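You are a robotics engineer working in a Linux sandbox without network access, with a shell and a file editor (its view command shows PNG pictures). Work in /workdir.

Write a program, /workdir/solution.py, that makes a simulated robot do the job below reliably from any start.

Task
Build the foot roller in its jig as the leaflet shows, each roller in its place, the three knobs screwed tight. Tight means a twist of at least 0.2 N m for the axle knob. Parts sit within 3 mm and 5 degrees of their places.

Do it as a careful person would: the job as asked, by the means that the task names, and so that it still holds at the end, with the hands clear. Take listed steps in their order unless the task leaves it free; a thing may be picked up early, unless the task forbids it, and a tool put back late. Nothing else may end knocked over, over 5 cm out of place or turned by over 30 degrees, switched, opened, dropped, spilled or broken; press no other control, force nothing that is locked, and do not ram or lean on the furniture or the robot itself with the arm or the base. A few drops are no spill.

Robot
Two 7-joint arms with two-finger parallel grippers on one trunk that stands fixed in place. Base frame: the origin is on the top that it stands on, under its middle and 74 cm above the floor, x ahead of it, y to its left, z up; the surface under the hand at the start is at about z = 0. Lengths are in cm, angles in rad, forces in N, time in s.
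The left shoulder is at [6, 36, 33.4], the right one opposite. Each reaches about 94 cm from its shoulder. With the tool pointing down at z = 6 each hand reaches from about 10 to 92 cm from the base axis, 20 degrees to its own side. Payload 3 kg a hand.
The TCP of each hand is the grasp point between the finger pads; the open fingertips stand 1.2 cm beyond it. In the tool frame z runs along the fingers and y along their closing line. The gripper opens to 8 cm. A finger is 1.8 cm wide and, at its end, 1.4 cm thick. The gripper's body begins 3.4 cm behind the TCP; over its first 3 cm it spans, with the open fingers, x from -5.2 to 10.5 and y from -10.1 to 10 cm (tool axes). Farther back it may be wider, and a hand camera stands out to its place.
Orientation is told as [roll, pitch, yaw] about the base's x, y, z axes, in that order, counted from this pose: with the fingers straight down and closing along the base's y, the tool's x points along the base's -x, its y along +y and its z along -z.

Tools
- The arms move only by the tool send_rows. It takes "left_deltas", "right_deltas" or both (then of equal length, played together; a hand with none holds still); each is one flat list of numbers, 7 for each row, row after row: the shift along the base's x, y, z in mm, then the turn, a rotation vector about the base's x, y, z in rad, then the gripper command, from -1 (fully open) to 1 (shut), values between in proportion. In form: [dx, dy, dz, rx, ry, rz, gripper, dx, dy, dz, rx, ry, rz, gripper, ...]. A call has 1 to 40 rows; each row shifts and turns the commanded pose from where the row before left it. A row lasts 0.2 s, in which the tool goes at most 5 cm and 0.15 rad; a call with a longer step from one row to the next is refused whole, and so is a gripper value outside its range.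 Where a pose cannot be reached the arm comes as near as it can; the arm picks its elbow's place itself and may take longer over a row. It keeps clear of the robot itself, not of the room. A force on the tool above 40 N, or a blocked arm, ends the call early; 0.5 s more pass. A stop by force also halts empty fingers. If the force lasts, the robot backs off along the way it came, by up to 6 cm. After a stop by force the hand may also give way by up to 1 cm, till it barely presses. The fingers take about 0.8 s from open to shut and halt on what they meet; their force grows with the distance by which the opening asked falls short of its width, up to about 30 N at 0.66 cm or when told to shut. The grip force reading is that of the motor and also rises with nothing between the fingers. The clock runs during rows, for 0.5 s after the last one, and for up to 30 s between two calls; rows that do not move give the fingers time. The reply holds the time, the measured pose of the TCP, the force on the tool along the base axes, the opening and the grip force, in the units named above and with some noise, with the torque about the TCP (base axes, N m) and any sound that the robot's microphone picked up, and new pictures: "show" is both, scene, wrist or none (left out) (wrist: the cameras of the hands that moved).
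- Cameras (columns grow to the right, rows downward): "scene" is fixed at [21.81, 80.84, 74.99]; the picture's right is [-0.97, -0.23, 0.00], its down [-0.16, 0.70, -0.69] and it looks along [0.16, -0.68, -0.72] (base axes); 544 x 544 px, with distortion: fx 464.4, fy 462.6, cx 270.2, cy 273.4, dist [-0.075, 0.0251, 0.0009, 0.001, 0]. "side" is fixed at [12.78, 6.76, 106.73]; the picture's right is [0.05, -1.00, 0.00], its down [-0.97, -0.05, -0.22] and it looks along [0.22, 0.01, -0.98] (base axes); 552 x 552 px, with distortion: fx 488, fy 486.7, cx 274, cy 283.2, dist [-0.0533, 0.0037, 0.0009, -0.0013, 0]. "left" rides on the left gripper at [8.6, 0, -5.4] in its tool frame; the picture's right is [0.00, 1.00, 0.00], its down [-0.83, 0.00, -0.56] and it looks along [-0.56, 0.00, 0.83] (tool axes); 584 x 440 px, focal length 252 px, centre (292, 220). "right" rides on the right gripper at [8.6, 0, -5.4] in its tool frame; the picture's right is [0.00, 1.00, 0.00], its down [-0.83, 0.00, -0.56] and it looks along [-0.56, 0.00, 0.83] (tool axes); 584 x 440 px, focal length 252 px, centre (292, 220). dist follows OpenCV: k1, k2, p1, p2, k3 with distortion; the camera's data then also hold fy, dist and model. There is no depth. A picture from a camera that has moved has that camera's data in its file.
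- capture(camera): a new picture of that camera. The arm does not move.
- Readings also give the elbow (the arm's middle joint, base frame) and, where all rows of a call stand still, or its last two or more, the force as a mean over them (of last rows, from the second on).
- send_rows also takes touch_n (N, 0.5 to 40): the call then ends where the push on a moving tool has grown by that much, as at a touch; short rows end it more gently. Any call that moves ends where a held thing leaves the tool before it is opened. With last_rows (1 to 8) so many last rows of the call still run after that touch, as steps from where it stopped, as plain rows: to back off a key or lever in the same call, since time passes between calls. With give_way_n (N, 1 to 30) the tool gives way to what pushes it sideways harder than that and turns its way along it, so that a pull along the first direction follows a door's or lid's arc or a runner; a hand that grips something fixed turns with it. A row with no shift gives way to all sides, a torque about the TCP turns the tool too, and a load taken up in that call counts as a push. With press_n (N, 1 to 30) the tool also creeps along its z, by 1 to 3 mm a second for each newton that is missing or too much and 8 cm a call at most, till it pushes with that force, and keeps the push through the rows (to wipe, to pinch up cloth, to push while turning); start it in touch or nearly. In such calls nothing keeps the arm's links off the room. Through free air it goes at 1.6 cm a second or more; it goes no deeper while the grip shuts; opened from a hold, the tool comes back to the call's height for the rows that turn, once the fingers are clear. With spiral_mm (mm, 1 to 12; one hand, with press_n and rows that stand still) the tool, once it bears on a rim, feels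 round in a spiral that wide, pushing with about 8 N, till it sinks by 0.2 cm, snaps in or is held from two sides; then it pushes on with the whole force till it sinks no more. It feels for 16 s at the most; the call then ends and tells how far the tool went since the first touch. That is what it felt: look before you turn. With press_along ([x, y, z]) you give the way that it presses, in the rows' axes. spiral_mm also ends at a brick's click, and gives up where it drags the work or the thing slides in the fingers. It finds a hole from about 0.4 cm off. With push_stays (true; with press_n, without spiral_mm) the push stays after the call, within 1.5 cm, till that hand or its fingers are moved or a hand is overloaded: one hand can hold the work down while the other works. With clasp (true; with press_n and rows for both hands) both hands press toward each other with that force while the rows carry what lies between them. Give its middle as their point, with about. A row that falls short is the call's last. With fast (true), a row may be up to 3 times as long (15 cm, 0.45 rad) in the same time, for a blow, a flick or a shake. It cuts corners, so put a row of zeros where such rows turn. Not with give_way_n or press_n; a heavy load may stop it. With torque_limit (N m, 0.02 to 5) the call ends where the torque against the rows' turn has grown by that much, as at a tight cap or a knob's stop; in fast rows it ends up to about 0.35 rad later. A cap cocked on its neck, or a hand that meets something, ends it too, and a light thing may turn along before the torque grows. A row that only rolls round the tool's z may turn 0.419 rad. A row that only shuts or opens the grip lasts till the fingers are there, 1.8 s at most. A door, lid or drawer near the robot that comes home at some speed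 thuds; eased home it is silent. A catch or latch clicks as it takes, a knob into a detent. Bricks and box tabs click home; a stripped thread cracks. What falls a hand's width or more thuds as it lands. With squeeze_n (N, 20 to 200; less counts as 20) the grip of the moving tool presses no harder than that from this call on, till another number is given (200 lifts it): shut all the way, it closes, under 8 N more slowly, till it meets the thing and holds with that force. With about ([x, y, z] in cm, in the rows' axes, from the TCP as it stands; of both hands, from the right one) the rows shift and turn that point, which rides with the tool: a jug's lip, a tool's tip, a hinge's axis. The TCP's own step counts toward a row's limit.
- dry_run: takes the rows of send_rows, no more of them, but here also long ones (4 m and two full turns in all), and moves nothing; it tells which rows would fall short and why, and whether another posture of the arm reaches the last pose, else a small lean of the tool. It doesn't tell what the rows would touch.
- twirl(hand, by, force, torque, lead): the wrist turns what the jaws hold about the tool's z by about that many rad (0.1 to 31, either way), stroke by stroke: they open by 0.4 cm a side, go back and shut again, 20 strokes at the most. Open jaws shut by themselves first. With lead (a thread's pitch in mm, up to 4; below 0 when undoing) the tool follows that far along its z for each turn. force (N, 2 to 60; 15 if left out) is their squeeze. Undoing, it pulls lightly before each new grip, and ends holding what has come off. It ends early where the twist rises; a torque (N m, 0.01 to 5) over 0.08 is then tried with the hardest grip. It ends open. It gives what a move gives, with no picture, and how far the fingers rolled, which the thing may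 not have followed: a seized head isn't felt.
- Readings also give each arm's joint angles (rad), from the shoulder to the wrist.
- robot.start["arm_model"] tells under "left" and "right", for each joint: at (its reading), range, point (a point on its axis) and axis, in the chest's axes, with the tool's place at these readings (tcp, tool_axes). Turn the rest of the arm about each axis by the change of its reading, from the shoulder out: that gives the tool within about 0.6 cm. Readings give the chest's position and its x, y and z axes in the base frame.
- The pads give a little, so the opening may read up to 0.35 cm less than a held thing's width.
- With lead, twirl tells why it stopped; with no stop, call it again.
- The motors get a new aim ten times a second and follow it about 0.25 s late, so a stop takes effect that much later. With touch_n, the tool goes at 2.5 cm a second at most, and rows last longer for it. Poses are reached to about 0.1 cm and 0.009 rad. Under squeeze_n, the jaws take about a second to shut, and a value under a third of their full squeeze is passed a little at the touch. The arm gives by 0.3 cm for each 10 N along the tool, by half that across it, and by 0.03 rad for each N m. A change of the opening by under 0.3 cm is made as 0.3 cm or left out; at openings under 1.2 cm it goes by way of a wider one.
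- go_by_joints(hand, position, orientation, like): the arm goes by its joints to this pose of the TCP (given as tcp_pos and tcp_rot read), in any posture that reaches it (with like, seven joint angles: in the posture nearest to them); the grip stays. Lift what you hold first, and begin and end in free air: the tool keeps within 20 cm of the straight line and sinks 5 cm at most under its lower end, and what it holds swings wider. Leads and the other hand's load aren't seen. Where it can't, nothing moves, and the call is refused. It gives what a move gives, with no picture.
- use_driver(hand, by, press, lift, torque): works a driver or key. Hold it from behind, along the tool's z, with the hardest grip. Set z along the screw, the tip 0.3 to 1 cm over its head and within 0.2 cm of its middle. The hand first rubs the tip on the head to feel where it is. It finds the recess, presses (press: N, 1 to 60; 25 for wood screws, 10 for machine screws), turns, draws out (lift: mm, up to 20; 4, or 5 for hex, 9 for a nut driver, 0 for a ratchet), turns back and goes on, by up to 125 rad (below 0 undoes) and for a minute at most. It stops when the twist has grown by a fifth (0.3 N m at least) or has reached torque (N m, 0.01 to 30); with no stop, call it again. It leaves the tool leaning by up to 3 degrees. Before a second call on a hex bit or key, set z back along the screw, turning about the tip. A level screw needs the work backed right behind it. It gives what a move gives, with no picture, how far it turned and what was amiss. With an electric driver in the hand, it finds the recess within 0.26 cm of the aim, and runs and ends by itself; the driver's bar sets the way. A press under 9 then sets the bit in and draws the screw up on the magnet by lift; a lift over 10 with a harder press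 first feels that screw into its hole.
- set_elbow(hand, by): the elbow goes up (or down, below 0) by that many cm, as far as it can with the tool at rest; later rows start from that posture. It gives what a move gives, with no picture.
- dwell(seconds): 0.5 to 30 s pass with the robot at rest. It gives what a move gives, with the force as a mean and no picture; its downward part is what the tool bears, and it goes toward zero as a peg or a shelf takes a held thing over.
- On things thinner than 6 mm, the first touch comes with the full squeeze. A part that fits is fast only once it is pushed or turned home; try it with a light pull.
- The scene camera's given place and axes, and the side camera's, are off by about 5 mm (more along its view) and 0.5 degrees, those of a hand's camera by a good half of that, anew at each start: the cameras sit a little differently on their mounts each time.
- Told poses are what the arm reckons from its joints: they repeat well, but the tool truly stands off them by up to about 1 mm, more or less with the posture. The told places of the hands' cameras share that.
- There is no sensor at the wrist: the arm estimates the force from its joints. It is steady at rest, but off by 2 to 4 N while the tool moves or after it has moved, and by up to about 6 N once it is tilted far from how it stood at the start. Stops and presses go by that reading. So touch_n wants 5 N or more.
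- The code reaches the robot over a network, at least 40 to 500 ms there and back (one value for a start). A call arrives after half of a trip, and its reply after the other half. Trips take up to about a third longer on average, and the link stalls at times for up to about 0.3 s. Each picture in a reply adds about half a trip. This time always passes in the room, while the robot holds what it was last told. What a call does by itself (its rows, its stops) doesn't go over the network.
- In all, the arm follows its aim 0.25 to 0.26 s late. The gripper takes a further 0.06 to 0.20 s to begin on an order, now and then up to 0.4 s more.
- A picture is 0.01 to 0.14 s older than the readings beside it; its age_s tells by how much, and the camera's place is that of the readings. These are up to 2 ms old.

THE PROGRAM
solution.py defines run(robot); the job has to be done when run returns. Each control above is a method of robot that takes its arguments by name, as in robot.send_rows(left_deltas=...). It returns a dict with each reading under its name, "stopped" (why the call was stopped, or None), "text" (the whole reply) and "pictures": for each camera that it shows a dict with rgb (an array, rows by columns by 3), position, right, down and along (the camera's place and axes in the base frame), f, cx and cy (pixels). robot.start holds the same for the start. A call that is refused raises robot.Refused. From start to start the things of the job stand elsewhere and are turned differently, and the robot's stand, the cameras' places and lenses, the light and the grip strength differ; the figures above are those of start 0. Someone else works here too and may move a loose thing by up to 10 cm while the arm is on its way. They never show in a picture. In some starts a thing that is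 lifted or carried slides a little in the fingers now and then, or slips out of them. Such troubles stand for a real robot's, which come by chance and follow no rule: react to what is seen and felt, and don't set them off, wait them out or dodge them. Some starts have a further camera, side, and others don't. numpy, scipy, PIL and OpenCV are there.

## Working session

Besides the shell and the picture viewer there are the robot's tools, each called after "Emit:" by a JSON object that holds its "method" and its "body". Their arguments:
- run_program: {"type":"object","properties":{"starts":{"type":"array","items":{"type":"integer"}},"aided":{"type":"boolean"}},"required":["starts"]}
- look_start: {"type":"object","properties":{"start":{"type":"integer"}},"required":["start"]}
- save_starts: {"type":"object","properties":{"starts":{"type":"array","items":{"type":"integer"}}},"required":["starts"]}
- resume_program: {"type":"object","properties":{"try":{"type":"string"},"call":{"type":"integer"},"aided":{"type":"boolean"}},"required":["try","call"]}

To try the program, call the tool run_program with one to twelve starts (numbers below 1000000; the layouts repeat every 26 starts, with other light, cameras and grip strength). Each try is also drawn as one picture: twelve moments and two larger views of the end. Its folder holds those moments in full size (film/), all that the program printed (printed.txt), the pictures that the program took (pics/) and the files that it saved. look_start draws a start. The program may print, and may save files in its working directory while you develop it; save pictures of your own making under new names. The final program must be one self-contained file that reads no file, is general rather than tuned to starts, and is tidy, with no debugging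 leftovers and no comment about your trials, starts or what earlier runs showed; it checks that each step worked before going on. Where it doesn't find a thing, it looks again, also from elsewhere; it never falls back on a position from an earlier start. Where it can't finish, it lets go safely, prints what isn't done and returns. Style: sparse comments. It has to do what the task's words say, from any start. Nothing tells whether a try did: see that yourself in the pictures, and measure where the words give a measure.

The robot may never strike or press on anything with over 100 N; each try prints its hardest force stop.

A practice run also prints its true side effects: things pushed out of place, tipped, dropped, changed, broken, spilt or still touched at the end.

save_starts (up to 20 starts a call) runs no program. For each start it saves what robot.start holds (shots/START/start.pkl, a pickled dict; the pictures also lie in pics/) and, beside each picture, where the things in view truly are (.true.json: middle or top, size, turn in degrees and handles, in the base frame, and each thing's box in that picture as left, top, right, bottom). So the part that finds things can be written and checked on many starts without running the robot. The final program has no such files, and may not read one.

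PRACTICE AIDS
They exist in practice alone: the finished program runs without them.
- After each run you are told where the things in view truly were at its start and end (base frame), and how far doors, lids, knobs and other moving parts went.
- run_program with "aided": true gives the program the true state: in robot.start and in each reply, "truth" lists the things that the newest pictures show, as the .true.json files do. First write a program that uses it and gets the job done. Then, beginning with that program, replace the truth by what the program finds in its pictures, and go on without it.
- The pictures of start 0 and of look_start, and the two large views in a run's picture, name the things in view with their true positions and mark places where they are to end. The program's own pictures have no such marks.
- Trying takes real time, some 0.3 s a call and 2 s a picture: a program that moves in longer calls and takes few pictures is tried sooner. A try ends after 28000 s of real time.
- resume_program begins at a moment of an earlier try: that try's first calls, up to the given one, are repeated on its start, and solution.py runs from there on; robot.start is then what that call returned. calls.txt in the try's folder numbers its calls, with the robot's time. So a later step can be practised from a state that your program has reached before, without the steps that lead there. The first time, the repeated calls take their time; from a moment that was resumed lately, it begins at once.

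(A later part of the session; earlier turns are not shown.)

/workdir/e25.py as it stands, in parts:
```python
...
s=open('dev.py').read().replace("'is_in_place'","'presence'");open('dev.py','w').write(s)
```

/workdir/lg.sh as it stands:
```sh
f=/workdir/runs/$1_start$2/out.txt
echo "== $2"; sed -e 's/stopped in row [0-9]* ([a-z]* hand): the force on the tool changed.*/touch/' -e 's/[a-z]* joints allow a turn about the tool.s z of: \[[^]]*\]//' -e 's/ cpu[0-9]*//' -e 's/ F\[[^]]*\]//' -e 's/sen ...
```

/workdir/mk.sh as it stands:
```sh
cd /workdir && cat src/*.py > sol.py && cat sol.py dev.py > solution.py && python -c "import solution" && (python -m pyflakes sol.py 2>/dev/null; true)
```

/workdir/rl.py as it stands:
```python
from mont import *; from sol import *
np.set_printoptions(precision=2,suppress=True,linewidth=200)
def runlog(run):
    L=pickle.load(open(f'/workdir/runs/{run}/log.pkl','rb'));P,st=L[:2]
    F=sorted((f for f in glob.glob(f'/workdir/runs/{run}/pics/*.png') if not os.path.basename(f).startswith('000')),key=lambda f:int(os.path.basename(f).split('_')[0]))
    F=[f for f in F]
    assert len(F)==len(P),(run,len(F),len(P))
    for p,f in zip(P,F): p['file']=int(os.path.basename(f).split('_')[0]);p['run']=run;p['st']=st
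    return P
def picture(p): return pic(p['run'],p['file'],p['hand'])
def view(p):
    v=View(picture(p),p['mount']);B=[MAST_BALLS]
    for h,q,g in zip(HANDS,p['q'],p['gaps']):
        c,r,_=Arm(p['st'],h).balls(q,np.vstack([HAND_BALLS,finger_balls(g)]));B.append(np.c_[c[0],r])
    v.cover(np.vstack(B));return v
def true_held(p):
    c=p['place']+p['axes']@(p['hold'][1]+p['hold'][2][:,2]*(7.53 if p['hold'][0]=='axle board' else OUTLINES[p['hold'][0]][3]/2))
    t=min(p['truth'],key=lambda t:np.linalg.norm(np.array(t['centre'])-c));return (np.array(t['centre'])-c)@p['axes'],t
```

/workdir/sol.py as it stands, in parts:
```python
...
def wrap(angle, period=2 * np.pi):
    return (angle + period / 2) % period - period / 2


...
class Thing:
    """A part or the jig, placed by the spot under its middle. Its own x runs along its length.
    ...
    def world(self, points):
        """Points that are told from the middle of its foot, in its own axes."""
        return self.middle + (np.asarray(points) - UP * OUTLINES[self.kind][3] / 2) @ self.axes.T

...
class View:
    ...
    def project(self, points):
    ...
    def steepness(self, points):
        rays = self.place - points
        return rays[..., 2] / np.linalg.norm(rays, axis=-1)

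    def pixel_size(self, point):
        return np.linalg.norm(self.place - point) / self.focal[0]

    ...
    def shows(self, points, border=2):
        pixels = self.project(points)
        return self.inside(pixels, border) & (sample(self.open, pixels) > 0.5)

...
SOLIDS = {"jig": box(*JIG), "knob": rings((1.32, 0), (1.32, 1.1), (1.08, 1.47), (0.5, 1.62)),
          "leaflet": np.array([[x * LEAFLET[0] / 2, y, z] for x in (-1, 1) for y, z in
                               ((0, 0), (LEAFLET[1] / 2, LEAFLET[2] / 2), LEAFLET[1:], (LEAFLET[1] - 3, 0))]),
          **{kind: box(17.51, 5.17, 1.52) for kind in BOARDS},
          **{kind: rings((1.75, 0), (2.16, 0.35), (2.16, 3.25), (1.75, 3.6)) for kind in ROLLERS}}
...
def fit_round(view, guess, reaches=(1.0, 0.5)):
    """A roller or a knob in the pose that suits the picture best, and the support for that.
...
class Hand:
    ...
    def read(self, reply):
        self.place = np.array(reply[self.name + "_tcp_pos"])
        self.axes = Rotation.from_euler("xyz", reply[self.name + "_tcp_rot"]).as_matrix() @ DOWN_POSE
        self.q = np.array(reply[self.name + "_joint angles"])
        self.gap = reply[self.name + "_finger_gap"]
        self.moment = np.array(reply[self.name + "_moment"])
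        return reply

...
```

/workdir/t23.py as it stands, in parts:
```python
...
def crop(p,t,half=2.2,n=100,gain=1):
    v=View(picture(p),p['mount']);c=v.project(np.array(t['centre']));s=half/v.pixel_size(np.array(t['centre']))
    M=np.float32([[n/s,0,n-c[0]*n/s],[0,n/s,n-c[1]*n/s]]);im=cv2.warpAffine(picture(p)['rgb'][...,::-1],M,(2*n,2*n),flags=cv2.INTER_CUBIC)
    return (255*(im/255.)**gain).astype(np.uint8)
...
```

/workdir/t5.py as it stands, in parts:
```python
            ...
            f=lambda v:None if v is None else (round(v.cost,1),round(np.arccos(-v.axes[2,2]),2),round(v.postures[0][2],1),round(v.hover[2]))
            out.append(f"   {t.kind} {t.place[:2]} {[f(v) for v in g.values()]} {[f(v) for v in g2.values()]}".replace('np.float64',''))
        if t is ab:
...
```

```bash
cd /workdir; for s in 7 15; do sh lg.sh 020 $s 130 | grep -v -e inhand -e POSTURE -e calibrate -e mount -e set_aside -e choice -e touch_n -e survey -e missing | cut -c1-110; done
```

```text
== 7
#38 t77 pic15 take right knob@[27.43 22.18] cost15.5 tilt0.45 yaw0.8
  take -> False
#42 t84 pic16 take right knob@[26.72 21.77] lean1.6 yaw4.70 cost92.0 tilt0.00 yaw1.6
  take -> False
#46 t90 pic17 take right knob@[27.41 22.27] cost15.4 tilt0.45 yaw0.8
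RESULT knob@[44. -8.] lean1.6 yaw-1.57 [44.2, -7.5, 1.3] 90
#66 t134 pic20 take right knob@[44. -8.] lean1.6 yaw-1.57 cost11.0 tilt0.60 yaw3.1
  take -> False
#70 t142 pic21 take right knob@[43.68 -7.49] cost10.5 tilt0.60 yaw1.8
  take -> False
#74 t150 pic22 take right knob@[44.23 -7.83] lean1.6 yaw4.89 cost21.2 tilt0.60 yaw3.1
  take -> False
MEND
#78 t157 pic23 take left knob@[43.69 -7.41] cost1.5 tilt0.00 yaw-0.8
  take -> False
#85 t170 pic24 take left knob@[44.24 -7.52] lean1.6 yaw4.82 cost21.8 tilt0.90 yaw-2.8
RESULT knob@[26. -8.] [26.0, -8.0, 0.9] 0
#106 t209 pic27 take right knob@[19.73 20.13] cost13.9 tilt0.45 yaw3.1
  take -> False
#112 t221 pic28 take right knob@[20.58 20.18] lean1.6 yaw2.47 cost13.7 tilt0.60 yaw0.9
  take -> False
#117 t233 pic29 take left knob@[19.76 20.19] cost14.0 tilt0.45 yaw3.1
  take -> False
#123 t244 pic30 take right knob@[20.35 19.93] lean1.6 yaw5.66 cost25.5 tilt0.45 yaw-2.5
  take -> False
#129 t260 pic31 take right knob@[19.67 20.01] cost13.7 tilt0.45 yaw-3.1
RESULT knob@[44. -8.] lean1.6 yaw-1.57 [44.1, -7.5, 1.3] 90
#148 t300 pic34 take left knob@[44. -8.] lean1.6 yaw-1.57 cost10.9 tilt0.60 yaw3.1
  take -> False
MEND
#154 t312 pic35 take right knob@[43.61 -7.53] cost1.6 tilt0.00 yaw-0.8
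  take -> False
#160 t324 pic36 take left knob@[44.1  -7.51] lean1.6 yaw4.98 cost11.7 tilt0.90 yaw-2.9
RESULT knob@[50. 56.] [50.0, 56.6, 0.9] 0
#182 t367 pic39 take left knob@[19.91  9.69] cost10.6 tilt0.60 yaw1.6
RESULT knob@[40. 60.] lean1.6 yaw-0.00 [40.3, 58.8, 0.9] 180
MEND
#202 t415 pic42 take left knob@[40. 60.] lean1.6 yaw-0.00 cost9.5 tilt0.90 yaw-1.6
  take -> False
#206 t420 pic43 take left knob@[40.33 58.57] lean3.1 yaw0.00 cost37.2 tilt0.60 yaw-0.5
  take -> False
#210 t427 pic44 take left knob@[40.69 58.63] cost0.1 tilt0.00 yaw-1.0
  take -> False
#214 t432 pic45 take left knob@[40.43 58.76] lean3.1 yaw-0.00 cost37.0 tilt0.60 yaw-0.5
  #230 REFUSED go_by_joints it found no way there; nothing moved [ 34.   -17.28  11.57] left
  #232 REFUSED go_by_joints it found no way there; nothing moved [ 34.   -17.28  11.57] left
  #234 REFUSED go_by_joints it found no way there; nothing moved [ 34.   -17.28  11.57] left
  #236 REFUSED go_by_joints it found no way there; nothing moved [ 34.   -17.28  11.57] left
  #238 REFUSED go_by_joints it found no way there; nothing moved [ 34.   -17.28  11.57] left
RESULT knob@[34. -4.] lean1.6 yaw3.14 [34.0, -4.3, 1.3] 90
#247 t509 pic48 take right knob@[34. -4.] lean1.6 yaw3.14 cost14.6 tilt0.30 yaw-1.6
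  take -> False
#254 t529 pic49 take left knob@[34.04 -5.05] cost0.1 tilt0.00 yaw-1.8
  take -> False
#259 t538 pic50 take right knob@[34.06 -4.26] lean1.6 yaw3.07 cost14.0 tilt0.30 yaw-1.6
  take -> False
#266 t556 pic51 take left knob@[34.   -5.03] cost0.1 tilt0.00 yaw-1.8
  take -> False
#273 t568 pic52 take left knob@[34.07 -4.62] lean1.6 yaw0.02 cost9.5 tilt0.45 yaw1.6
  take -> False
#278 t580 pic53 take left knob@[34.01 -3.81] cost0.1 tilt0.00 yaw2.6
  take -> False
#282 t584 pic54 take right knob@[34.12 -4.32] lean1.6 yaw3.05 cost14.0 tilt0.30 yaw-1.7
  take -> False
#288 t596 pic55 take left knob@[34.01 -5.03] cost0.1 tilt0.00 yaw2.6
  take -> False
#294 t606 pic56 take right knob@[34.11 -4.32] lean1.6 yaw3.04 cost14.0 tilt0.30 yaw-1.7
  take -> False
#300 t619 pic57 take left knob@[34.02 -5.03] cost0.1 tilt0.00 yaw2.9
  take -> False
The foot roller is built and its three knobs are tight.
END 306 629.8 140.137622364 low shares []
== 15
#39 t76 pic16 take left knob@[26.19 16.76] cost7.0 tilt0.60 yaw-2.6
RESULT knob@[52. 48.] lean1.6 yaw-2.10 [50.7, 48.7, 0.9] 180
MEND
#61 t127 pic19 take left knob@[52. 48.] lean1.6 yaw-2.10 cost6.8 tilt0.60 yaw-0.5
  take -> False
#65 t134 pic20 take left knob@[51.09 48.46] cost0.1 tilt0.00 yaw-0.8
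  take -> False
#69 t138 pic21 take left knob@[50.71 48.65] lean3.1 yaw-0.00 cost37.1 tilt0.60 yaw-0.5
RESULT knob@[52. 50.] lean1.6 yaw2.62 [52.1, 50.0, 1.3] 90
#89 t179 pic24 take left knob@[52. 50.] lean1.6 yaw2.62 cost7.7 tilt0.45 yaw-2.1
  take -> False
#93 t186 pic25 take left knob@[51.59 49.17] cost0.1 tilt0.00 yaw-2.9
  take -> False
#97 t190 pic26 take left knob@[52. 50.] lean1.6 yaw2.79 cost8.0 tilt0.45 yaw-1.9
  take -> False
#101 t195 pic27 take left knob@[51.7  49.08] cost0.1 tilt0.00 yaw-2.6
  take -> False
#105 t198 pic28 take left knob@[51.89 49.76] lean1.6 yaw5.84 cost9.2 tilt0.90 yaw-2.0
  take -> False
#113 t214 pic31 take left knob@[52.11 49.99] lean1.6 yaw2.60 cost8.5 tilt0.45 yaw-2.1
RESULT knob@[52. 50.] [51.8, 49.8, 0.9] 0
#132 t247 pic34 take right knob@[35.82 -9.61] cost10.5 tilt0.60 yaw1.6
RESULT knob@[ 54. -36.] lean1.6 yaw3.14 [54.1, -35.0, 0.9] 180
MEND
#152 t294 pic37 take right knob@[ 54. -36.] lean1.6 yaw3.14 cost7.7 tilt0.90 yaw1.6
  take -> False
#156 t299 pic38 take right knob@[ 54.02 -34.91] lean3.1 yaw-0.00 cost37.2 tilt0.60 yaw0.8
RESULT knob@[ 54. -36.] lean1.6 yaw0.53 [53.9, -35.8, 1.3] 90
#175 t339 pic41 take right knob@[ 54. -36.] lean1.6 yaw0.53 cost7.4 tilt0.45 yaw2.1
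  take -> False
#179 t345 pic42 take right knob@[ 53.46 -35.02] cost0.1 tilt0.00 yaw2.1
  take -> False
#183 t349 pic43 take right knob@[ 53.91 -35.85] lean1.6 yaw0.55 cost7.2 tilt0.45 yaw2.1
  take -> False
#191 t360 pic46 take right knob@[ 53.43 -35.02] cost1.1 tilt0.00 yaw2.4
  take -> False
#195 t363 pic47 take right knob@[ 53.89 -35.84] lean1.6 yaw0.48 cost13.2 tilt0.45 yaw2.1
  take -> False
#203 t375 pic50 take right knob@[ 54.06 -35.71] lean1.6 yaw1.41 cost10.0 tilt0.45 yaw3.0
  take -> False
#207 t380 pic51 take right knob@[ 53.99 -35.82] lean1.6 yaw0.41 cost14.8 tilt0.65 yaw-1.2
RESULT knob@[ 54. -30.] [54.0, -30.1, 0.9] 0
#228 t418 pic54 take right knob@[49.6  12.34] cost15.9 tilt0.45 yaw-0.8
RESULT knob@[ 54. -40.] lean1.6 yaw-2.10 [52.0, -38.6, 0.9] 180
MEND
#250 t465 pic57 take right knob@[ 54. -40.] lean1.6 yaw-2.10 cost11.1 tilt0.90 yaw2.6
  take -> False
#254 t470 pic58 take left knob@[ 51.92 -38.56] lean3.1 yaw0.00 cost37.2 tilt0.60 yaw-1.0
RESULT knob@[24.  6.] lean1.6 yaw-0.52 [23.8, 6.5, 1.3] 90
#278 t522 pic61 take left knob@[24.  6.] lean1.6 yaw-0.52 cost13.4 tilt0.65 yaw-2.1
  take -> False
#283 t533 pic62 take right knob@[23.94  6.69] lean1.6 yaw2.33 cost12.2 tilt0.30 yaw-2.4
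  take -> False
#289 t547 pic63 take right knob@[23.74  6.56] lean1.6 yaw5.43 cost16.5 tilt0.30 yaw0.7
  take -> False
#294 t561 pic64 take right knob@[23.57  6.55] lean1.6 yaw5.02 cost18.0 tilt0.00 yaw0.3
  take -> False
#298 t569 pic65 take left knob@[23.76  6.47] lean1.6 yaw5.79 cost13.3 tilt0.65 yaw-2.1
  take -> False
#304 t583 pic66 take right knob@[23.7   6.47] lean1.6 yaw5.49 cost17.3 tilt0.30 yaw0.8
RESULT knob@[ 48. -38.] [48.3, -37.4, 0.9] 0
The foot roller is built and its three knobs are tight.
END 328 630.3 130.018921516 low shares []
```

```bash
cd /workdir && cat > t35.py <<'EOF'
from t23 import *
from multiprocessing import Pool
import collections,re
def collect(run):
    out=[];yaws={}
    res=[(float(m[1]),float(m[2]),float(m[0])) for m in re.findall(r'RESULT knob@.*lean1.6 yaw(\S+) \[(\S+), (\S+), 1.3\] 90',open(f'runs/{run}/out.txt').read())]
    for p in runlog(run):
        v=None
        for t in p['truth']:
            if 'knob' not in t['name'] or t['centre'][2]>2 or t['tilt']%90: continue
            v=v or view(p);c=np.array(t['centre'])
            if not v.shows(Thing('knob',c*[1,1,0]).world(SOLIDS['knob']),8).all() or v.steepness(c)<0.5 or v.pixel_size(c)>0.17: continue
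            y=[a for x,yy,a in res if abs(x-c[0])+abs(yy-c[1])<0.4]
            if t['tilt']==90 and not y: continue
            M=v.project(c);out.append(({k:b for k,b in p.items() if k!='truth'},t,y[0] if t['tilt']==90 else None))
    return out
def one(s):
    p,t,y=s;v=view(p);g=np.array([*t['centre'][:2],0])+[0.2,-0.2,0];f,sup=fit_round(v,Thing('knob',g))
    ok=abs(np.degrees(f.lean)-t['tilt'])<5 and (y is None or abs(wrap(f.yaw-y))<0.4)
    return ok,f.lean,v.pixel_size(g),v.steepness(g),sup
if __name__=='__main__':
    S=sum(Pool(2).map(collect,['017_start0','017_start6','017_start12','019_start2','019_start7','019_start15','020_start7','020_start15','016_start3','016_start9','016_start18']),[])
    pickle.dump(S,open('v/knobs.pkl','wb'));R=Pool(2).map(one,S)
    C=collections.Counter((s[1]['tilt'],'near' if r[2]<0.085 else 'mid' if r[2]<0.125 else 'far',r[0]) for s,r in zip(S,R));print(sorted(C.items()))
    bad=[(s,r) for s,r in zip(S,R) if not r[0] and r[2]<0.135];bad=bad[::max(1,len(bad)//18)][:18]
    print([(s[0]['run'][4:],s[1]['tilt'],round(r[1],1),round(r[2],2),round(r[3],2)) for s,r in bad])
    ims=[crop(s[0],s[1],gain=0.7,n=80) for s,r in bad];ims+=[ims[0]*0]*(-len(ims)%6)
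    cv2.imwrite('v/a.png',np.vstack([np.hstack(ims[k:k+6]) for k in range(0,len(ims),6)]))
EOF
python t35.py | sed 's/np.float64//g'
```

```text
[((0, 'far', np.False_), 31), ((0, 'far', True), 250), ((0, 'mid', np.False_), 15), ((0, 'mid', True), 191), ((0, 'near', np.False_), 1), ((0, 'near', True), 56), ((90, 'far', np.False_), 9), ((90, 'far', np.True_), 4), ((90, 'mid', np.False_), 18), ((90, 'mid', np.True_), 32), ((90, 'near', np.False_), 3), ((90, 'near', np.True_), 23), ((180, 'far', np.False_), 7), ((180, 'far', True), 25), ((180, 'mid', True), 81), ((180, 'near', True), 47)]
[('start12', 90, 0.0, (0.11), (0.91)), ('start7', 0, 1.6, (0.12), (0.74)), ('start7', 0, 1.6, (0.11), (0.74)), ('start7', 0, 1.6, (0.12), (0.81)), ('start7', 0, 1.6, (0.11), (0.74)), ('start7', 90, 0.0, (0.13), (0.68)), ('start7', 0, 1.6, (0.12), (0.74)), ('start7', 90, 0.0, (0.13), (0.67)), ('start7', 0, 1.6, (0.12), (0.82)), ('start7', 90, 0.0, (0.12), (0.83)), ('start7', 90, 0.0, (0.12), (0.83)), ('start7', 0, 1.6, (0.13), (0.87)), ('start7', 90, 0.0, (0.12), (0.83)), ('start7', 0, 1.6, (0.13), (0.74)), ('start15', 90, 0.0, (0.11), (0.73)), ('start15', 90, 0.0, (0.12), (0.75)), ('start15', 90, 1.6, (0.1), (0.96)), ('start15', 90, 1.6, (0.07), (0.72))]
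```

View /workdir/v/a.png

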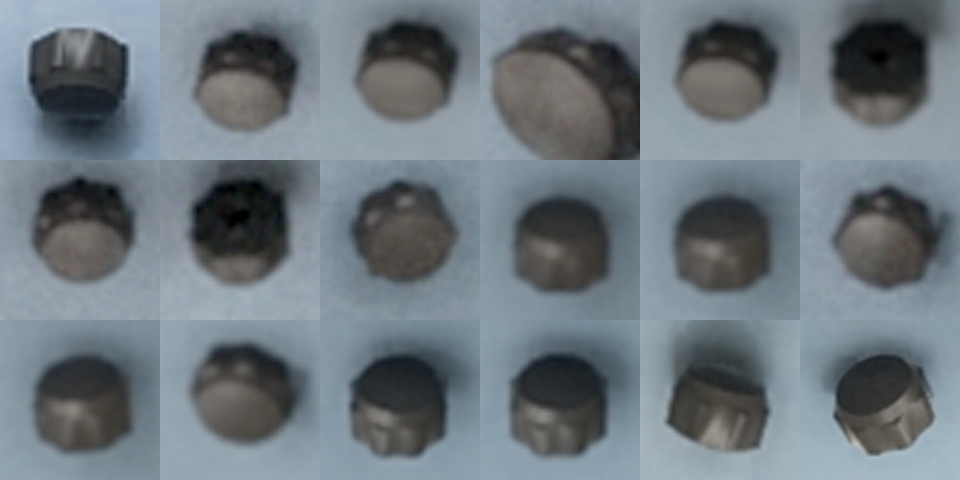

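```bash
cd /workdir && sh mk.sh && wc -l src/*.py && cat src/a_head.py src/b_arm.py src/c_room.py
```

```text
   76 src/a_head.py
  110 src/b_arm.py
  107 src/c_room.py
  143 src/d_plan.py
   92 src/e_view.py
  258 src/f_find.py
   58 src/f_scene.py
  253 src/g_hand.py
  482 src/h_job.py
 1579 total
"""Builds the foot roller: axle board into the jig, nine rollers, side board, three knobs."""
from collections import namedtuple
from contextlib import suppress

import cv2
import numpy as np
from scipy.sparse import csr_matrix
from scipy.sparse.csgraph import dijkstra
from scipy.spatial.distance import cdist
from scipy.spatial.transform import Rotation

HANDS = ("left", "right")
UP = np.array([0.0, 0.0, 1.0])
DOWN_POSE = np.diag([-1.0, 1.0, -1.0])

# The leaflet's order: three layers of rollers, each told from one end of the row to the other.
LAYERS = (("fluted", "studded", "fluted"), ("studded", "ridged", "studded"), ("fluted", "studded", "fluted"))
ROLLERS = ("fluted", "studded", "ridged")
BOARDS = ("axle board", "side board")
ROUND = (*ROLLERS, "knob")

# Sizes in cm.
JIG = (22.35, 9.57, 0.8)
FENCE_TOP = 1.7
BOARD = (17.6, 5.2, 1.6)
LEAFLET = (42.0, 19.3, 26.5)
PITCH = 5.73
AXLE_TOP, AXLE_SHOULDER = 15.05, 12.6
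ROLLER_R, ROLLER_H, BORE_R = 2.2, 3.6, 0.55
KNOB_R, KNOB_H = 1.35, 1.7


class Trouble(Exception):
    """A step did not work out."""


class Slipped(Trouble):
    """A part has left the fingers."""

    def __init__(self, kind, place):
        super().__init__(f"the {kind} part slipped out of the fingers")
        self.kind, self.place = kind, place


def heading(angle):
    return np.array([np.cos(angle), np.sin(angle), 0.0])


def wrap(angle, period=2 * np.pi):
    return (angle + period / 2) % period - period / 2


def turn(vector):
    return Rotation.from_rotvec(vector).as_matrix()


def turn_between(axes, goal):
    return Rotation.from_matrix(goal @ axes.T).as_rotvec()


def tool_axes(yaw, tilt=0.0):
    """Fingers down; a tilt above 0 swings them toward the camera's side."""
    return turn(UP * yaw) @ DOWN_POSE @ turn([0.0, tilt, 0.0])


def yaw_of(axes):
    return np.arctan2(-axes[..., 0, 1], axes[..., 1, 1])


def chain(a, b, radius, spacing=None):
    """Balls (x, y, z, radius) along a line."""
    a, b = np.asarray(a, float), np.asarray(b, float)
    count = int(np.ceil(np.linalg.norm(b - a) / (spacing or radius))) + 1
    return np.c_[np.linspace(a, b, count), np.full(count, radius)]


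HAND_BALLS = np.vstack([
    chain([0, -7, -7.2], [0, 7, -7.2], 3.3, 3.5),
    chain([0, -8.4, -5.3], [0, 8.4, -5.3], 1.9, 2.4), [[0, -9.3, -4.3, 1.0], [0, 9.3, -4.3, 1.0]],
    chain([-3.8, -4, -4.9], [-3.8, 4, -4.9], 1.7, 2.0),
    chain([-3.8, -4, -7.3], [-3.8, 4, -7.3], 1.8, 2.7),
    chain([3.5, 0, -9], [6.5, 0, -7.2], 1.1, 2.0),
    [[8.7, -0.6, -5.8, 2.3], [8.7, 0.6, -5.8, 2.3]],
])
MAST_BALLS = np.vstack([chain([0, 0, 11], [-14.5, 0, 83], 2.4, 2.8), chain([-9.5, 0, 9.5], [5.7, 0, 9.5], 2.8),
                        [[0, 0, 3, 5.5], [-13, 0, 90, 5.0], [-9, 0, 95, 8.0]]])
MAST_FOOT = [(-1.9, 0, 0, 8.7, 2.2, 0.5, 11.1), (0, 0, 0, 0, 0, 5.0, 6.5)]


def hand_depth(tilt):
    """How far a tilted hand reaches below its TCP: by a fingertip, its back or the camera."""
    return max(z * np.cos(tilt) - x * np.sin(tilt) for x, z in ((0.9, 1.2), (-0.9, 1.2), (-5.3, -4.5), (9.7, -5.0)))


def finger_balls(gap):
    return np.array([[x, side * (gap / 2 + out), z, radius] for side in (-1, 1) for x, out, z, radius in
                     ((-0.3, 0.7, 0.45, 0.75), (0.3, 0.7, 0.45, 0.75), (0, 1.0, -1.0, 1.05), (0, 1.6, -2.5, 1.25))])


class Arm:
    """Kinematics of one arm and a hull of balls round it, for many postures at a time."""

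    def __init__(self, start, hand):
        model, chest = start["arm_model"][hand], np.array(start["chest position"])
        self.hand = hand
        self.at = np.array(model["at"])
        self.low, self.high = np.array(model["range"]).T
        self.point = np.array(model["point"]) + chest
        self.axis = np.array(model["axis"]) / np.linalg.norm(model["axis"], axis=1)[:, None]
        self.tcp = np.array(model["tcp"]) + chest
        self.axes = Rotation.from_matrix(np.transpose(model["tool_axes"])).as_matrix()
        self.sense = self.axis[0, 2]
        self.shoulder = self.point[0]

        p, a, foot = self.point, self.axis, self.shoulder * [1, 1, 0]
        fore = a[4] * np.sign(a[4] @ (p[4] - p[3]))
        tool, aside = self.axes[:, 2], self.sense * a[5]
        links = (
            (0, chain(foot + UP * 3, foot + UP * 9, 8.5)), (0, chain(foot + [-5, 0, 4], foot + [-9, 0, 3], 9.5)),
            (0, chain(foot + UP * 15, foot + UP * 25, 6.2)),
            (1, chain(p[0] - 6.5 * a[1], p[0] + 6.5 * a[1], 6.3)),
            (2, chain(p[0] + 0.25 * (p[2] - p[0]), p[0] + 0.85 * (p[2] - p[0]), 6.3)),
            (3, chain(p[3] - 5.8 * a[3], p[3] + 5.8 * a[3], 6.0)),
            (4, chain(p[4] - 32 * fore, p[4] - 20 * fore, 6.1)),
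            (5, chain(p[4] - 17 * fore + 5 * aside, p[4] - 6 * fore + 8 * aside, 4.0)),
            (5, chain(p[4] - 0.5 * aside, p[4] + 8 * aside, 5.0)),
            (6, chain(p[6] - 14 * tool, p[6] - 2 * tool, 4.9, 4.0)),
        )
        self.link = np.concatenate([[k] * len(balls) for k, balls in links])
        self.hull = np.vstack([balls for _, balls in links])

    def frames(self, q):
        rot, shift = np.tile(np.eye(3), (len(q), 1, 1)), np.zeros((len(q), 3))
        rots, shifts = [rot], [shift]
        for j in range(7):
            cross, angle = np.cross(np.eye(3), self.axis[j]), (q[:, j] - self.at[j])[:, None, None]
            step = np.eye(3) + np.sin(angle) * cross + (1 - np.cos(angle)) * (cross @ cross)
            shift = shift + np.einsum("nij,nj->ni", rot, self.point[j] - step @ self.point[j])
            rot = rot @ step
            rots.append(rot)
            shifts.append(shift)
        return np.stack(rots, 1), np.stack(shifts, 1)

    def forward(self, q):
        rots, shifts = self.frames(np.atleast_2d(q))
        return rots[:, 7] @ self.tcp + shifts[:, 7], rots[:, 7] @ self.axes

    def inverse(self, places, axes, swivel=0.0, seed=None):
        """Postures for tool poses with the third joint held, and which of them reach their pose."""
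        places = np.atleast_2d(places)
        axes = np.broadcast_to(axes, (len(places), 3, 3))
        if seed is None:
            bearing = np.arctan2(places[:, 1] - self.shoulder[1], places[:, 0] - self.shoulder[0])
            middle = (self.low[6] + self.high[6]) / 2
            q = np.tile([0.0, 0.0, 0.0, 2.3, 0.0, 0.85, 0.0], (len(places), 1))
            q[:, 2] = swivel
            q[:, 0] = self.sense * bearing - swivel
            q[:, 6] = wrap(self.sense * (bearing - yaw_of(axes)) - middle) + middle
        else:
            q = np.array(np.broadcast_to(seed, (len(places), 7)))
        for _ in range(20):
            rots, shifts = self.frames(q)
            tip = rots[:, 7] @ self.tcp + shifts[:, 7]
            twist = Rotation.from_matrix(axes @ (rots[:, 7] @ self.axes).transpose(0, 2, 1)).as_rotvec()
            error = np.c_[(places - tip) / 30, twist]
            if np.abs(error).max() < 1e-4:
                break
            axis = np.einsum("njab,jb->nja", rots[:, :7], self.axis)
            lever = tip[:, None] - np.einsum("njab,jb->nja", rots[:, :7], self.point) - shifts[:, :7]
            jac = np.concatenate([np.cross(axis, lever) / 30, axis], 2)
            jac[:, 2] = 0
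            step = (jac @ np.linalg.solve(jac.transpose(0, 2, 1) @ jac + 1e-3 * np.eye(6), error[..., None]))[..., 0]
            step /= np.maximum(1, np.abs(step).max(1, keepdims=True) / 0.5)
            q = np.clip(q + step, self.low + 0.04, self.high - 0.04)
        return q, np.linalg.norm(error, axis=1) < 3e-3

    def balls(self, q, tool_balls):
        """Centres for each posture, radii and link numbers; the tool's balls are told in its own frame."""
        rots, shifts = self.frames(np.atleast_2d(q))
        link = np.r_[self.link, np.full(len(tool_balls), 7)]
        rest = np.vstack([self.hull[:, :3], self.tcp + tool_balls[:, :3] @ self.axes.T])
        centres = np.concatenate([rest[link == k] @ rots[:, k].transpose(0, 2, 1) + shifts[:, k, None]
                                  for k in range(8)], 1)
        return centres, np.r_[self.hull[:, 3], tool_balls[:, 3]], link


# Half length, half width, rounding and height of each outline.
OUTLINES = {"jig": (JIG[0] / 2, JIG[1] / 2, 0, JIG[2]), "knob": (0, 0, KNOB_R, KNOB_H),
            "leaflet": (LEAFLET[0] / 2, LEAFLET[1], 0, LEAFLET[2]),
            **{kind: (BOARD[0] / 2, BOARD[1] / 2, 0, BOARD[2]) for kind in BOARDS},
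            **{kind: (0, 0, ROLLER_R, ROLLER_H) for kind in ROLLERS}}


class Thing:
    """A part or the jig, placed by the spot under its middle. Its own x runs along its length.

    A part that has fallen over has a lean about that axis.
    """

    def __init__(self, kind, place, yaw=0.0, lean=0.0):
        self.kind, self.place, self.yaw, self.lean = kind, np.array(place, float), yaw, lean
        self.lies = abs(np.sin(lean)) > 0.5
        length, width, rounding, height = OUTLINES[kind]
        self.outline = (length + rounding, height / 2, 0, 2 * (width + rounding)) if self.lies else OUTLINES[kind]
        self.built = False
        self.blur = 0.0

    @property
    def axes(self):
        return Rotation.from_euler("xz", [self.lean, self.yaw]).as_matrix()

    @property
    def middle(self):
        return self.place + UP * self.outline[3] / 2

    def world(self, points):
        """Points that are told from the middle of its foot, in its own axes."""
        return self.middle + (np.asarray(points) - UP * OUTLINES[self.kind][3] / 2) @ self.axes.T

    def covers(self, point, margin=0.0):
        length, width, rounding, _ = self.outline
        along, across, _ = np.abs((point - self.place) @ turn(UP * self.yaw))
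        return outside(along - length, across - width) < rounding + margin

    def is_near(self, other, shift, angle):
        if self.lies:
            aligned = abs(wrap(self.yaw - other.yaw, np.pi if self.kind in ROLLERS else 2 * np.pi)) < 4 * angle
        else:
            aligned = self.kind in ROUND or abs(wrap(self.yaw - other.yaw, np.pi)) < angle
        return aligned and self.lean == other.lean and np.linalg.norm(self.place - other.place) < shift

    def prisms(self, handled=False):
        """Of a part that is being handled, only the outer axles count."""
        (x, y, z), (*outline, height) = self.place, self.outline
        rows = [] if handled else [(x, y, self.yaw, *outline, z + height)]
        if self.kind == "jig" and not handled:
            rows.append((x, y, self.yaw, BOARD[0] / 2 + 1, BOARD[1] / 2 + 1, 0, FENCE_TOP))
        if self.kind == "axle board" and not (handled and self.built):
            axles = self.world([[k * PITCH, 0, AXLE_TOP] for k in (-1, 0, 1) if k or not handled])
            rows += [(x, y, 0, 0, 0, 0.5, top) for x, y, top in axles]
        return rows

    def balls(self):
        """A hull in its own frame."""
        if self.kind in ROLLERS:
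            return np.array([[0, 0, 1.2, 2.3], [0, 0, 2.4, 2.3]])
        if self.kind == "knob":
            return np.array([[0, 0, 0.85, 1.5]])
        hull = [chain([-7.7, y, 0.8], [7.7, y, 0.8], 1.4, 2.0) for y in (-1.4, 1.4)]
        if self.kind == "axle board":
            hull += [chain([x, 0, 3], [x, 0, AXLE_TOP - 0.7], 0.8, 2.0) for x in (-PITCH, PITCH)]
        return np.vstack(hull)


class Room:
    """What the arms have to keep clear of, beside the robot itself."""

    def __init__(self):
        self.things = []
        self.leaflet = None
        self.walls = np.zeros((0, 3))

    def distance(self, points, without=()):
        """From points to the nearest thing. Until the leaflet is found, it may stand anywhere."""
        if self.leaflet is None:
            return points[:, 2] - LEAFLET[2] - 1.5
        width, depth, height = LEAFLET
        x, y, z = ((points - self.leaflet.place) @ self.leaflet.axes).T
        face = np.maximum((z * depth - y * height) / np.hypot(depth, height), np.maximum(y - depth, z - height))
        nearest = outside(np.abs(x) - width / 2, face) - 1.0
        prisms = [row for thing in self.things for row in thing.prisms(thing in without)]
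        for x, y, yaw, length, width, rounding, top in prisms + MAST_FOOT:
            near = np.flatnonzero(points[:, 2] < top + 12)
            along, across, _ = np.abs((points[near] - [x, y, 0]) @ turn(UP * yaw)).T
            gap = outside(outside(along - length, across - width) - rounding, points[near, 2] - top)
            nearest[near] = np.minimum(nearest[near], gap)
        return nearest

    def wall_distance(self, points):
        return np.min(self.walls[:, 2] - points[..., :2] @ self.walls[:, :2].T, axis=-1, initial=99.0)


def outside(a, b):
    """Distance from a corner's solid, given the distances from its two faces."""
    return np.hypot(np.maximum(a, 0), np.maximum(b, 0)) + np.minimum(np.maximum(a, b), 0)


def ball_gaps(centres, radii, others):
    """For each posture, the least gap between its balls and balls that stand still."""
    gaps = cdist(centres.reshape(-1, 3), others[:, :3]) - others[:, 3]
    return (gaps.min(1).reshape(centres.shape[:2]) - radii).min(1)
```

```bash
cd /workdir && cat src/d_plan.py src/e_view.py
```

```text
JOINT_WEIGHT = np.array([1.0, 1.0, 0.9, 0.8, 0.4, 0.4, 0.25])
SWIVELS = (0.0, -0.5, 0.5, -1.0, 1.0)
BACK_OFF = np.array([0, 2, 4, 6.5, 9, 12, 15, 18, 21, 25, 29.0])
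HOVER_Z = 19.5

# A straight way in along the fingers: its end, where it begins, and the postures on it.
Approach = namedtuple("Approach", "place axes hover postures cost")


class Planner:
    """Finds postures and paths for one arm that keep clear of the room and of the robot."""

    def __init__(self, arm, room):
        self.arm, self.room = arm, room
        self.other = self.other_foot = None
        bearing, radius, height, swivel = (grid.ravel() for grid in np.meshgrid(
            np.arange(-2.1, 2.11, 0.3), (33, 44, 56, 68), (25, 37, 48), (0, -0.8, 0.8)))
        places = arm.shoulder * [1, 1, 0] + np.c_[radius * np.cos(bearing), radius * np.sin(bearing), height]
        q, reached = arm.inverse(places, np.array([tool_axes(yaw) for yaw in bearing]), swivel)
        rolls = np.linspace(arm.low[6] + 0.4, arm.high[6] - 0.4, 6)
        self.nodes = np.vstack([np.c_[q[reached, :6], np.full(reached.sum(), roll)] for roll in rolls])

    def slack(self, q, tool_balls, close=False, without=(), alone=False):
        """For each posture, the room that is left beyond the margins; they are narrow in close work."""
        centres, radii, link = self.arm.balls(q, tool_balls)
        tool, moving, outer = link == 7, link >= 3, link >= 5
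        tips = np.r_[np.zeros(len(self.arm.link), bool), tool_balls[:, 2] > -3] if close else np.zeros_like(tool)
        margin = np.where(tips, 0.2, np.where(tool, 0.5, 1.0)) if close else np.full(len(link), 2.0)
        things = self.room.distance(centres[:, moving].reshape(-1, 3), without).reshape(len(centres), -1)
        things -= 2.5 * np.abs(np.sin(np.atleast_2d(q)[:, 4:5])) * (link[moving] < 6) * close
        limbs, girth = centres[:, link >= 2], radii[link >= 2]
        own = np.linalg.norm(centres[:, outer, None] - centres[:, None, (link == 1) | (link == 2)], axis=3)
        robot = np.min([
            ball_gaps(limbs, girth, MAST_BALLS) - (1.2 if close else 3.0),
            ball_gaps(limbs, girth, self.other_foot if alone else self.other) - (2.0 if close else 4.0),
            ball_gaps(centres[:, outer], radii[outer], self.arm.hull[self.arm.link == 0]) - 1.5,
        ], axis=0)
        return np.min([
            (things - (radii + margin)[moving]).min(1),
            (centres[..., 2] - radii - margin)[:, moving & ~(tool & close)].min(1) - (0 if close else 3.0),
            (self.room.wall_distance(limbs) - girth).min(1) - 1.5,
            (own.min(2) - radii[outer]).min(1) - 6.3 - 3.0,
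            np.minimum(robot, robot / 3) if close else robot,
        ], axis=0)

    def other_gap(self, q, tool_balls):
        centres, radii, link = self.arm.balls(q, tool_balls)
        return ball_gaps(centres[:, link >= 2], radii[link >= 2], self.other).min()

    def approach(self, places, axes, tool_balls, near, without=(), costs=0.0):
        """The best of the given tool poses that can be come at in a straight line, or None."""
        places, costs = np.broadcast_to(places, (len(axes), 3)), np.broadcast_to(costs, len(axes))
        hulls = places[:, None] + tool_balls[:, :3] @ axes.transpose(0, 2, 1)
        gaps = self.room.distance(hulls.reshape(-1, 3), without).reshape(len(axes), -1) - tool_balls[:, 3]
        fits = np.flatnonzero(gaps.min(1) > 0.2)
        best = None
        for swivel in SWIVELS:
            if best is not None and best.cost < costs.min() + 2 * abs(swivel) + 1:
                break
            ways = {k: [] for k in fits}
            alive, q, least = fits, None, np.full(len(axes), 1.5)
            for back in BACK_OFF:
                if not len(alive):
                    break
                at = places[alive] - back * axes[alive, :, 2]
                q, good = self.arm.inverse(at, axes[alive], swivel, q)
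                least[alive] = np.minimum(least[alive], self.slack(q, tool_balls, True, without, alone=True))
                # Near a stretched wrist the robot would swing its elbow round by itself.
                good &= (least[alive] > 0) & ((q[:, 5] > 0.3) | (np.abs(q[:, 4]) < 0.2))
                free = good & (back >= 6) & (self.slack(q, tool_balls, alone=True) > 0)
                for k, posture, hover, is_free in zip(alive, q, at, free):
                    ways[k].append(posture)
                    cost = (costs[k] + 2 * abs(swivel) + 3 * (1.5 - least[k]) + 0.2 * max(0, HOVER_Z - hover[2])
                            + 0.15 * np.abs(posture - near).max())
                    if is_free and (best is None or cost < best.cost):
                        best = Approach(places[k], axes[k], hover, np.array(ways[k]), cost)
                good &= ~(free & (at[:, 2] >= HOVER_Z))
                alive, q = alive[good], q[good]
        return best

    def free_nodes(self, tool_balls, roll=None, alone=False):
        """The map's postures that are in free air, and their slack; with a roll, only those near it."""
        nodes = self.nodes if roll is None else self.nodes[np.abs(self.nodes[:, 6] - roll) < 1.0]
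        slack = self.slack(nodes, tool_balls, alone=alone)
        return nodes[slack > 0.3], slack[slack > 0.3]

    def sweep(self, a, b):
        return np.linspace(a, b, 2 + int(np.abs((b - a) * JOINT_WEIGHT).sum() / 0.04))

    def path(self, start, goal, tool_balls, alone=False):
        """Postures from start to goal with clear straight joint moves between them, or None."""
        ends = np.array([start, goal])
        places, axes = self.arm.forward(ends)
        least = self.slack(ends, tool_balls, alone=alone) - 0.3
        nodes = slack = None
        # The slack that is asked for grows with the distance from the two ends, up to a wish.
        for wish, growth in ((3.0, 0.15), (1.0, 0.1), (-0.3, 0.05), (-1.1, 0.02)):
            def clear(a, b):
                q = self.sweep(a, b)
                asked = (least + growth * cdist(self.arm.forward(q)[0], places)).min(1)
                return (self.slack(q, tool_balls, alone=alone) >= np.minimum(asked, wish)).all()

            if clear(start, goal):
                return [start, goal]
            if nodes is None:
                nodes, slack = self.free_nodes(tool_balls, alone=alone)
                lifts = [self.arm.inverse(places + UP * rise, axes, seed=ends)[0] for rise in (5, 12)]
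            route = find_route(np.vstack([ends, *lifts, nodes[slack > wish]]), clear)
            if route:
                return route
        return None


def find_route(nodes, clear):
    """A short way from the first posture to the second by way of the others, or None."""
    lengths = cdist(nodes * JOINT_WEIGHT, nodes * JOINT_WEIGHT)
    edges = np.zeros_like(lengths)
    for k, row in enumerate(lengths):
        nearest = np.argsort(row)[1:50 if k < 6 else 25]
        edges[k, nearest] = edges[nearest, k] = row[nearest] + 0.2
    edges, checked = csr_matrix(edges), set()
    for _ in range(200):
        costs, before = dijkstra(edges, indices=1, return_predecessors=True)
        if costs[0] > 1e3:
            return None
        route = [0]
        while route[-1] != 1:
            route.append(before[route[-1]])
        for a, b in zip(route, route[1:]):
            if (a, b) not in checked and not clear(nodes[a], nodes[b]):
                edges[a, b] = edges[b, a] = 1e4
                break
            checked.add((a, b))
        else:
            short = [0]
            while short[-1] < len(route) - 1:
                here = short[-1]
                short.append(next(k for k in range(len(route) - 1, here, -1)
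                                  if k == here + 1 or clear(nodes[route[here]], nodes[route[k]])))
            return [nodes[route[k]] for k in short]
    return None


CAMERA_PLACE = np.array([8.6, 0.0, -5.4])
CAMERA_AXES = np.array([[0.0, 1.0, 0.0], [-0.828, 0.0, -0.561], [-0.561, 0.0, 0.828]]).T


class View:
    """A picture with its camera. Colours are log ratios, counted from those of the blue table."""

    def __init__(self, picture, mount=np.zeros(6)):
        self.told_place = np.array(picture["position"], float)
        self.told_axes = Rotation.from_matrix(np.transpose([picture[k] for k in ("right", "down", "along")])).as_matrix()
        self.focal = np.array([picture["f"], picture.get("fy", picture["f"])])
        self.centre = np.array([picture["cx"], picture["cy"]]) - 0.5
        self.lens = np.array(picture.get("dist", np.zeros(5)))
        self.remount(mount)

        self.rgb = np.asarray(picture["rgb"], np.float32)
        self.size = np.array(self.rgb.shape[1::-1])
        red, green, blue = np.log(cv2.GaussianBlur(self.rgb, (0, 0), 0.8) + 10).transpose(2, 0, 1)
        tones = np.dstack([blue - red, green - (red + blue) / 2, (red + green + blue) / 3])
        lit = tones[..., 2] > np.percentile(tones[..., 2], 75) - 1.0
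        table = lit & (np.abs(tones[..., 0] - np.percentile(tones[lit, 0], 97)) < 0.12) & (tones[..., 1] < 0.2)
        self.tones = tones - np.median(tones[table], axis=0)
        blue, green, light = self.tones.transpose(2, 0, 1)
        grey = (blue > -0.5) & (blue < -0.13) & (np.abs(green) < 0.12)
        wood = (blue < -0.49) & (green > -0.035) & (green < 0.18)
        self.colours = {name: mask.astype(np.float32) for name, mask in {
            "table": (blue > -0.13) & (np.abs(green) < 0.14) & (light > -0.85),
            "jig": grey & (light > -0.2), "knob": grey & (light < -0.2), "studded": green > 0.18,
            "ridged": (blue < -0.49) & (green <= -0.035), "fluted": wood, "wood": wood,
            "board": wood & (blue < -0.57)}.items()}
        self.coolness = self.rgb[..., 2] - self.rgb[..., 0]
        self.darkness = -self.rgb[..., :2].mean(2)
        self.open = np.ones_like(self.coolness)

    def remount(self, mount):
        """Corrects the told camera pose by a shift and a turn in the camera's own axes."""
        self.place = self.told_place + self.told_axes @ mount[:3]
        self.axes = self.told_axes @ turn(mount[3:])

    def project(self, points):
        local = (np.asarray(points, float) - self.place) @ self.axes
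        flat = local[..., :2] / np.maximum(local[..., 2:], 1e-3)
        if self.lens.any():
            flat = np.clip(flat, -1.2, 1.2)
            x, y, square = flat[..., 0], flat[..., 1], (flat ** 2).sum(-1)
            k1, k2, p1, p2, k3 = self.lens
            gain = 1 + square * (k1 + square * (k2 + square * k3))
            flat = np.stack([x * gain + 2 * p1 * x * y + p2 * (square + 2 * x * x),
                             y * gain + 2 * p2 * x * y + p1 * (square + 2 * y * y)], -1)
        return np.clip(self.centre + self.focal * flat, -1e4, 1e4)

    def inside(self, pixels, border=2):
        return ((pixels >= border) & (pixels < self.size - 1 - border)).all(-1)

    def steepness(self, points):
        rays = self.place - points
        return rays[..., 2] / np.linalg.norm(rays, axis=-1)

    def pixel_size(self, point):
        return np.linalg.norm(self.place - point) / self.focal[0]

    def blur(self, point):
        return self.pixel_size(point) / self.steepness(point)

    def cover(self, balls=np.zeros((0, 4)), solids=()):
        """Marks what the robot and other tall things hide."""
        hidden = np.zeros(self.rgb.shape[:2], np.uint8)
        depths = (balls[:, :3] - self.place) @ self.axes[:, 2]
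        for pixel, depth, radius in zip(self.project(balls[:, :3]), depths, balls[:, 3]):
            if depth > radius + 1 and np.abs(pixel).max() < 1500:
                cv2.circle(hidden, tuple(int(v) for v in pixel), int(self.focal[0] * (radius + 0.5) / depth), 1, -1)
        for points in solids:
            ahead = points[(points - self.place) @ self.axes[:, 2] > 2]
            if len(ahead) > 2:
                cv2.fillConvexPoly(hidden, cv2.convexHull(self.project(ahead).astype(np.int32)), 1)
        self.open[hidden > 0] = 0

    def shows(self, points, border=2):
        pixels = self.project(points)
        return self.inside(pixels, border) & (sample(self.open, pixels) > 0.5)

    def share(self, colour, points):
        """How much of the given points has that colour."""
        return sample(self.colours[colour], self.project(points)).mean()


def sample(image, pixels, method=cv2.INTER_LINEAR):
    grid = np.ascontiguousarray(pixels.reshape(len(pixels) if pixels.ndim > 1 else 1, -1, 2), np.float32)
    values = cv2.remap(image, grid, None, method, borderMode=cv2.BORDER_REPLICATE)
    return values.reshape(pixels.shape[:-1] + image.shape[2:])
```

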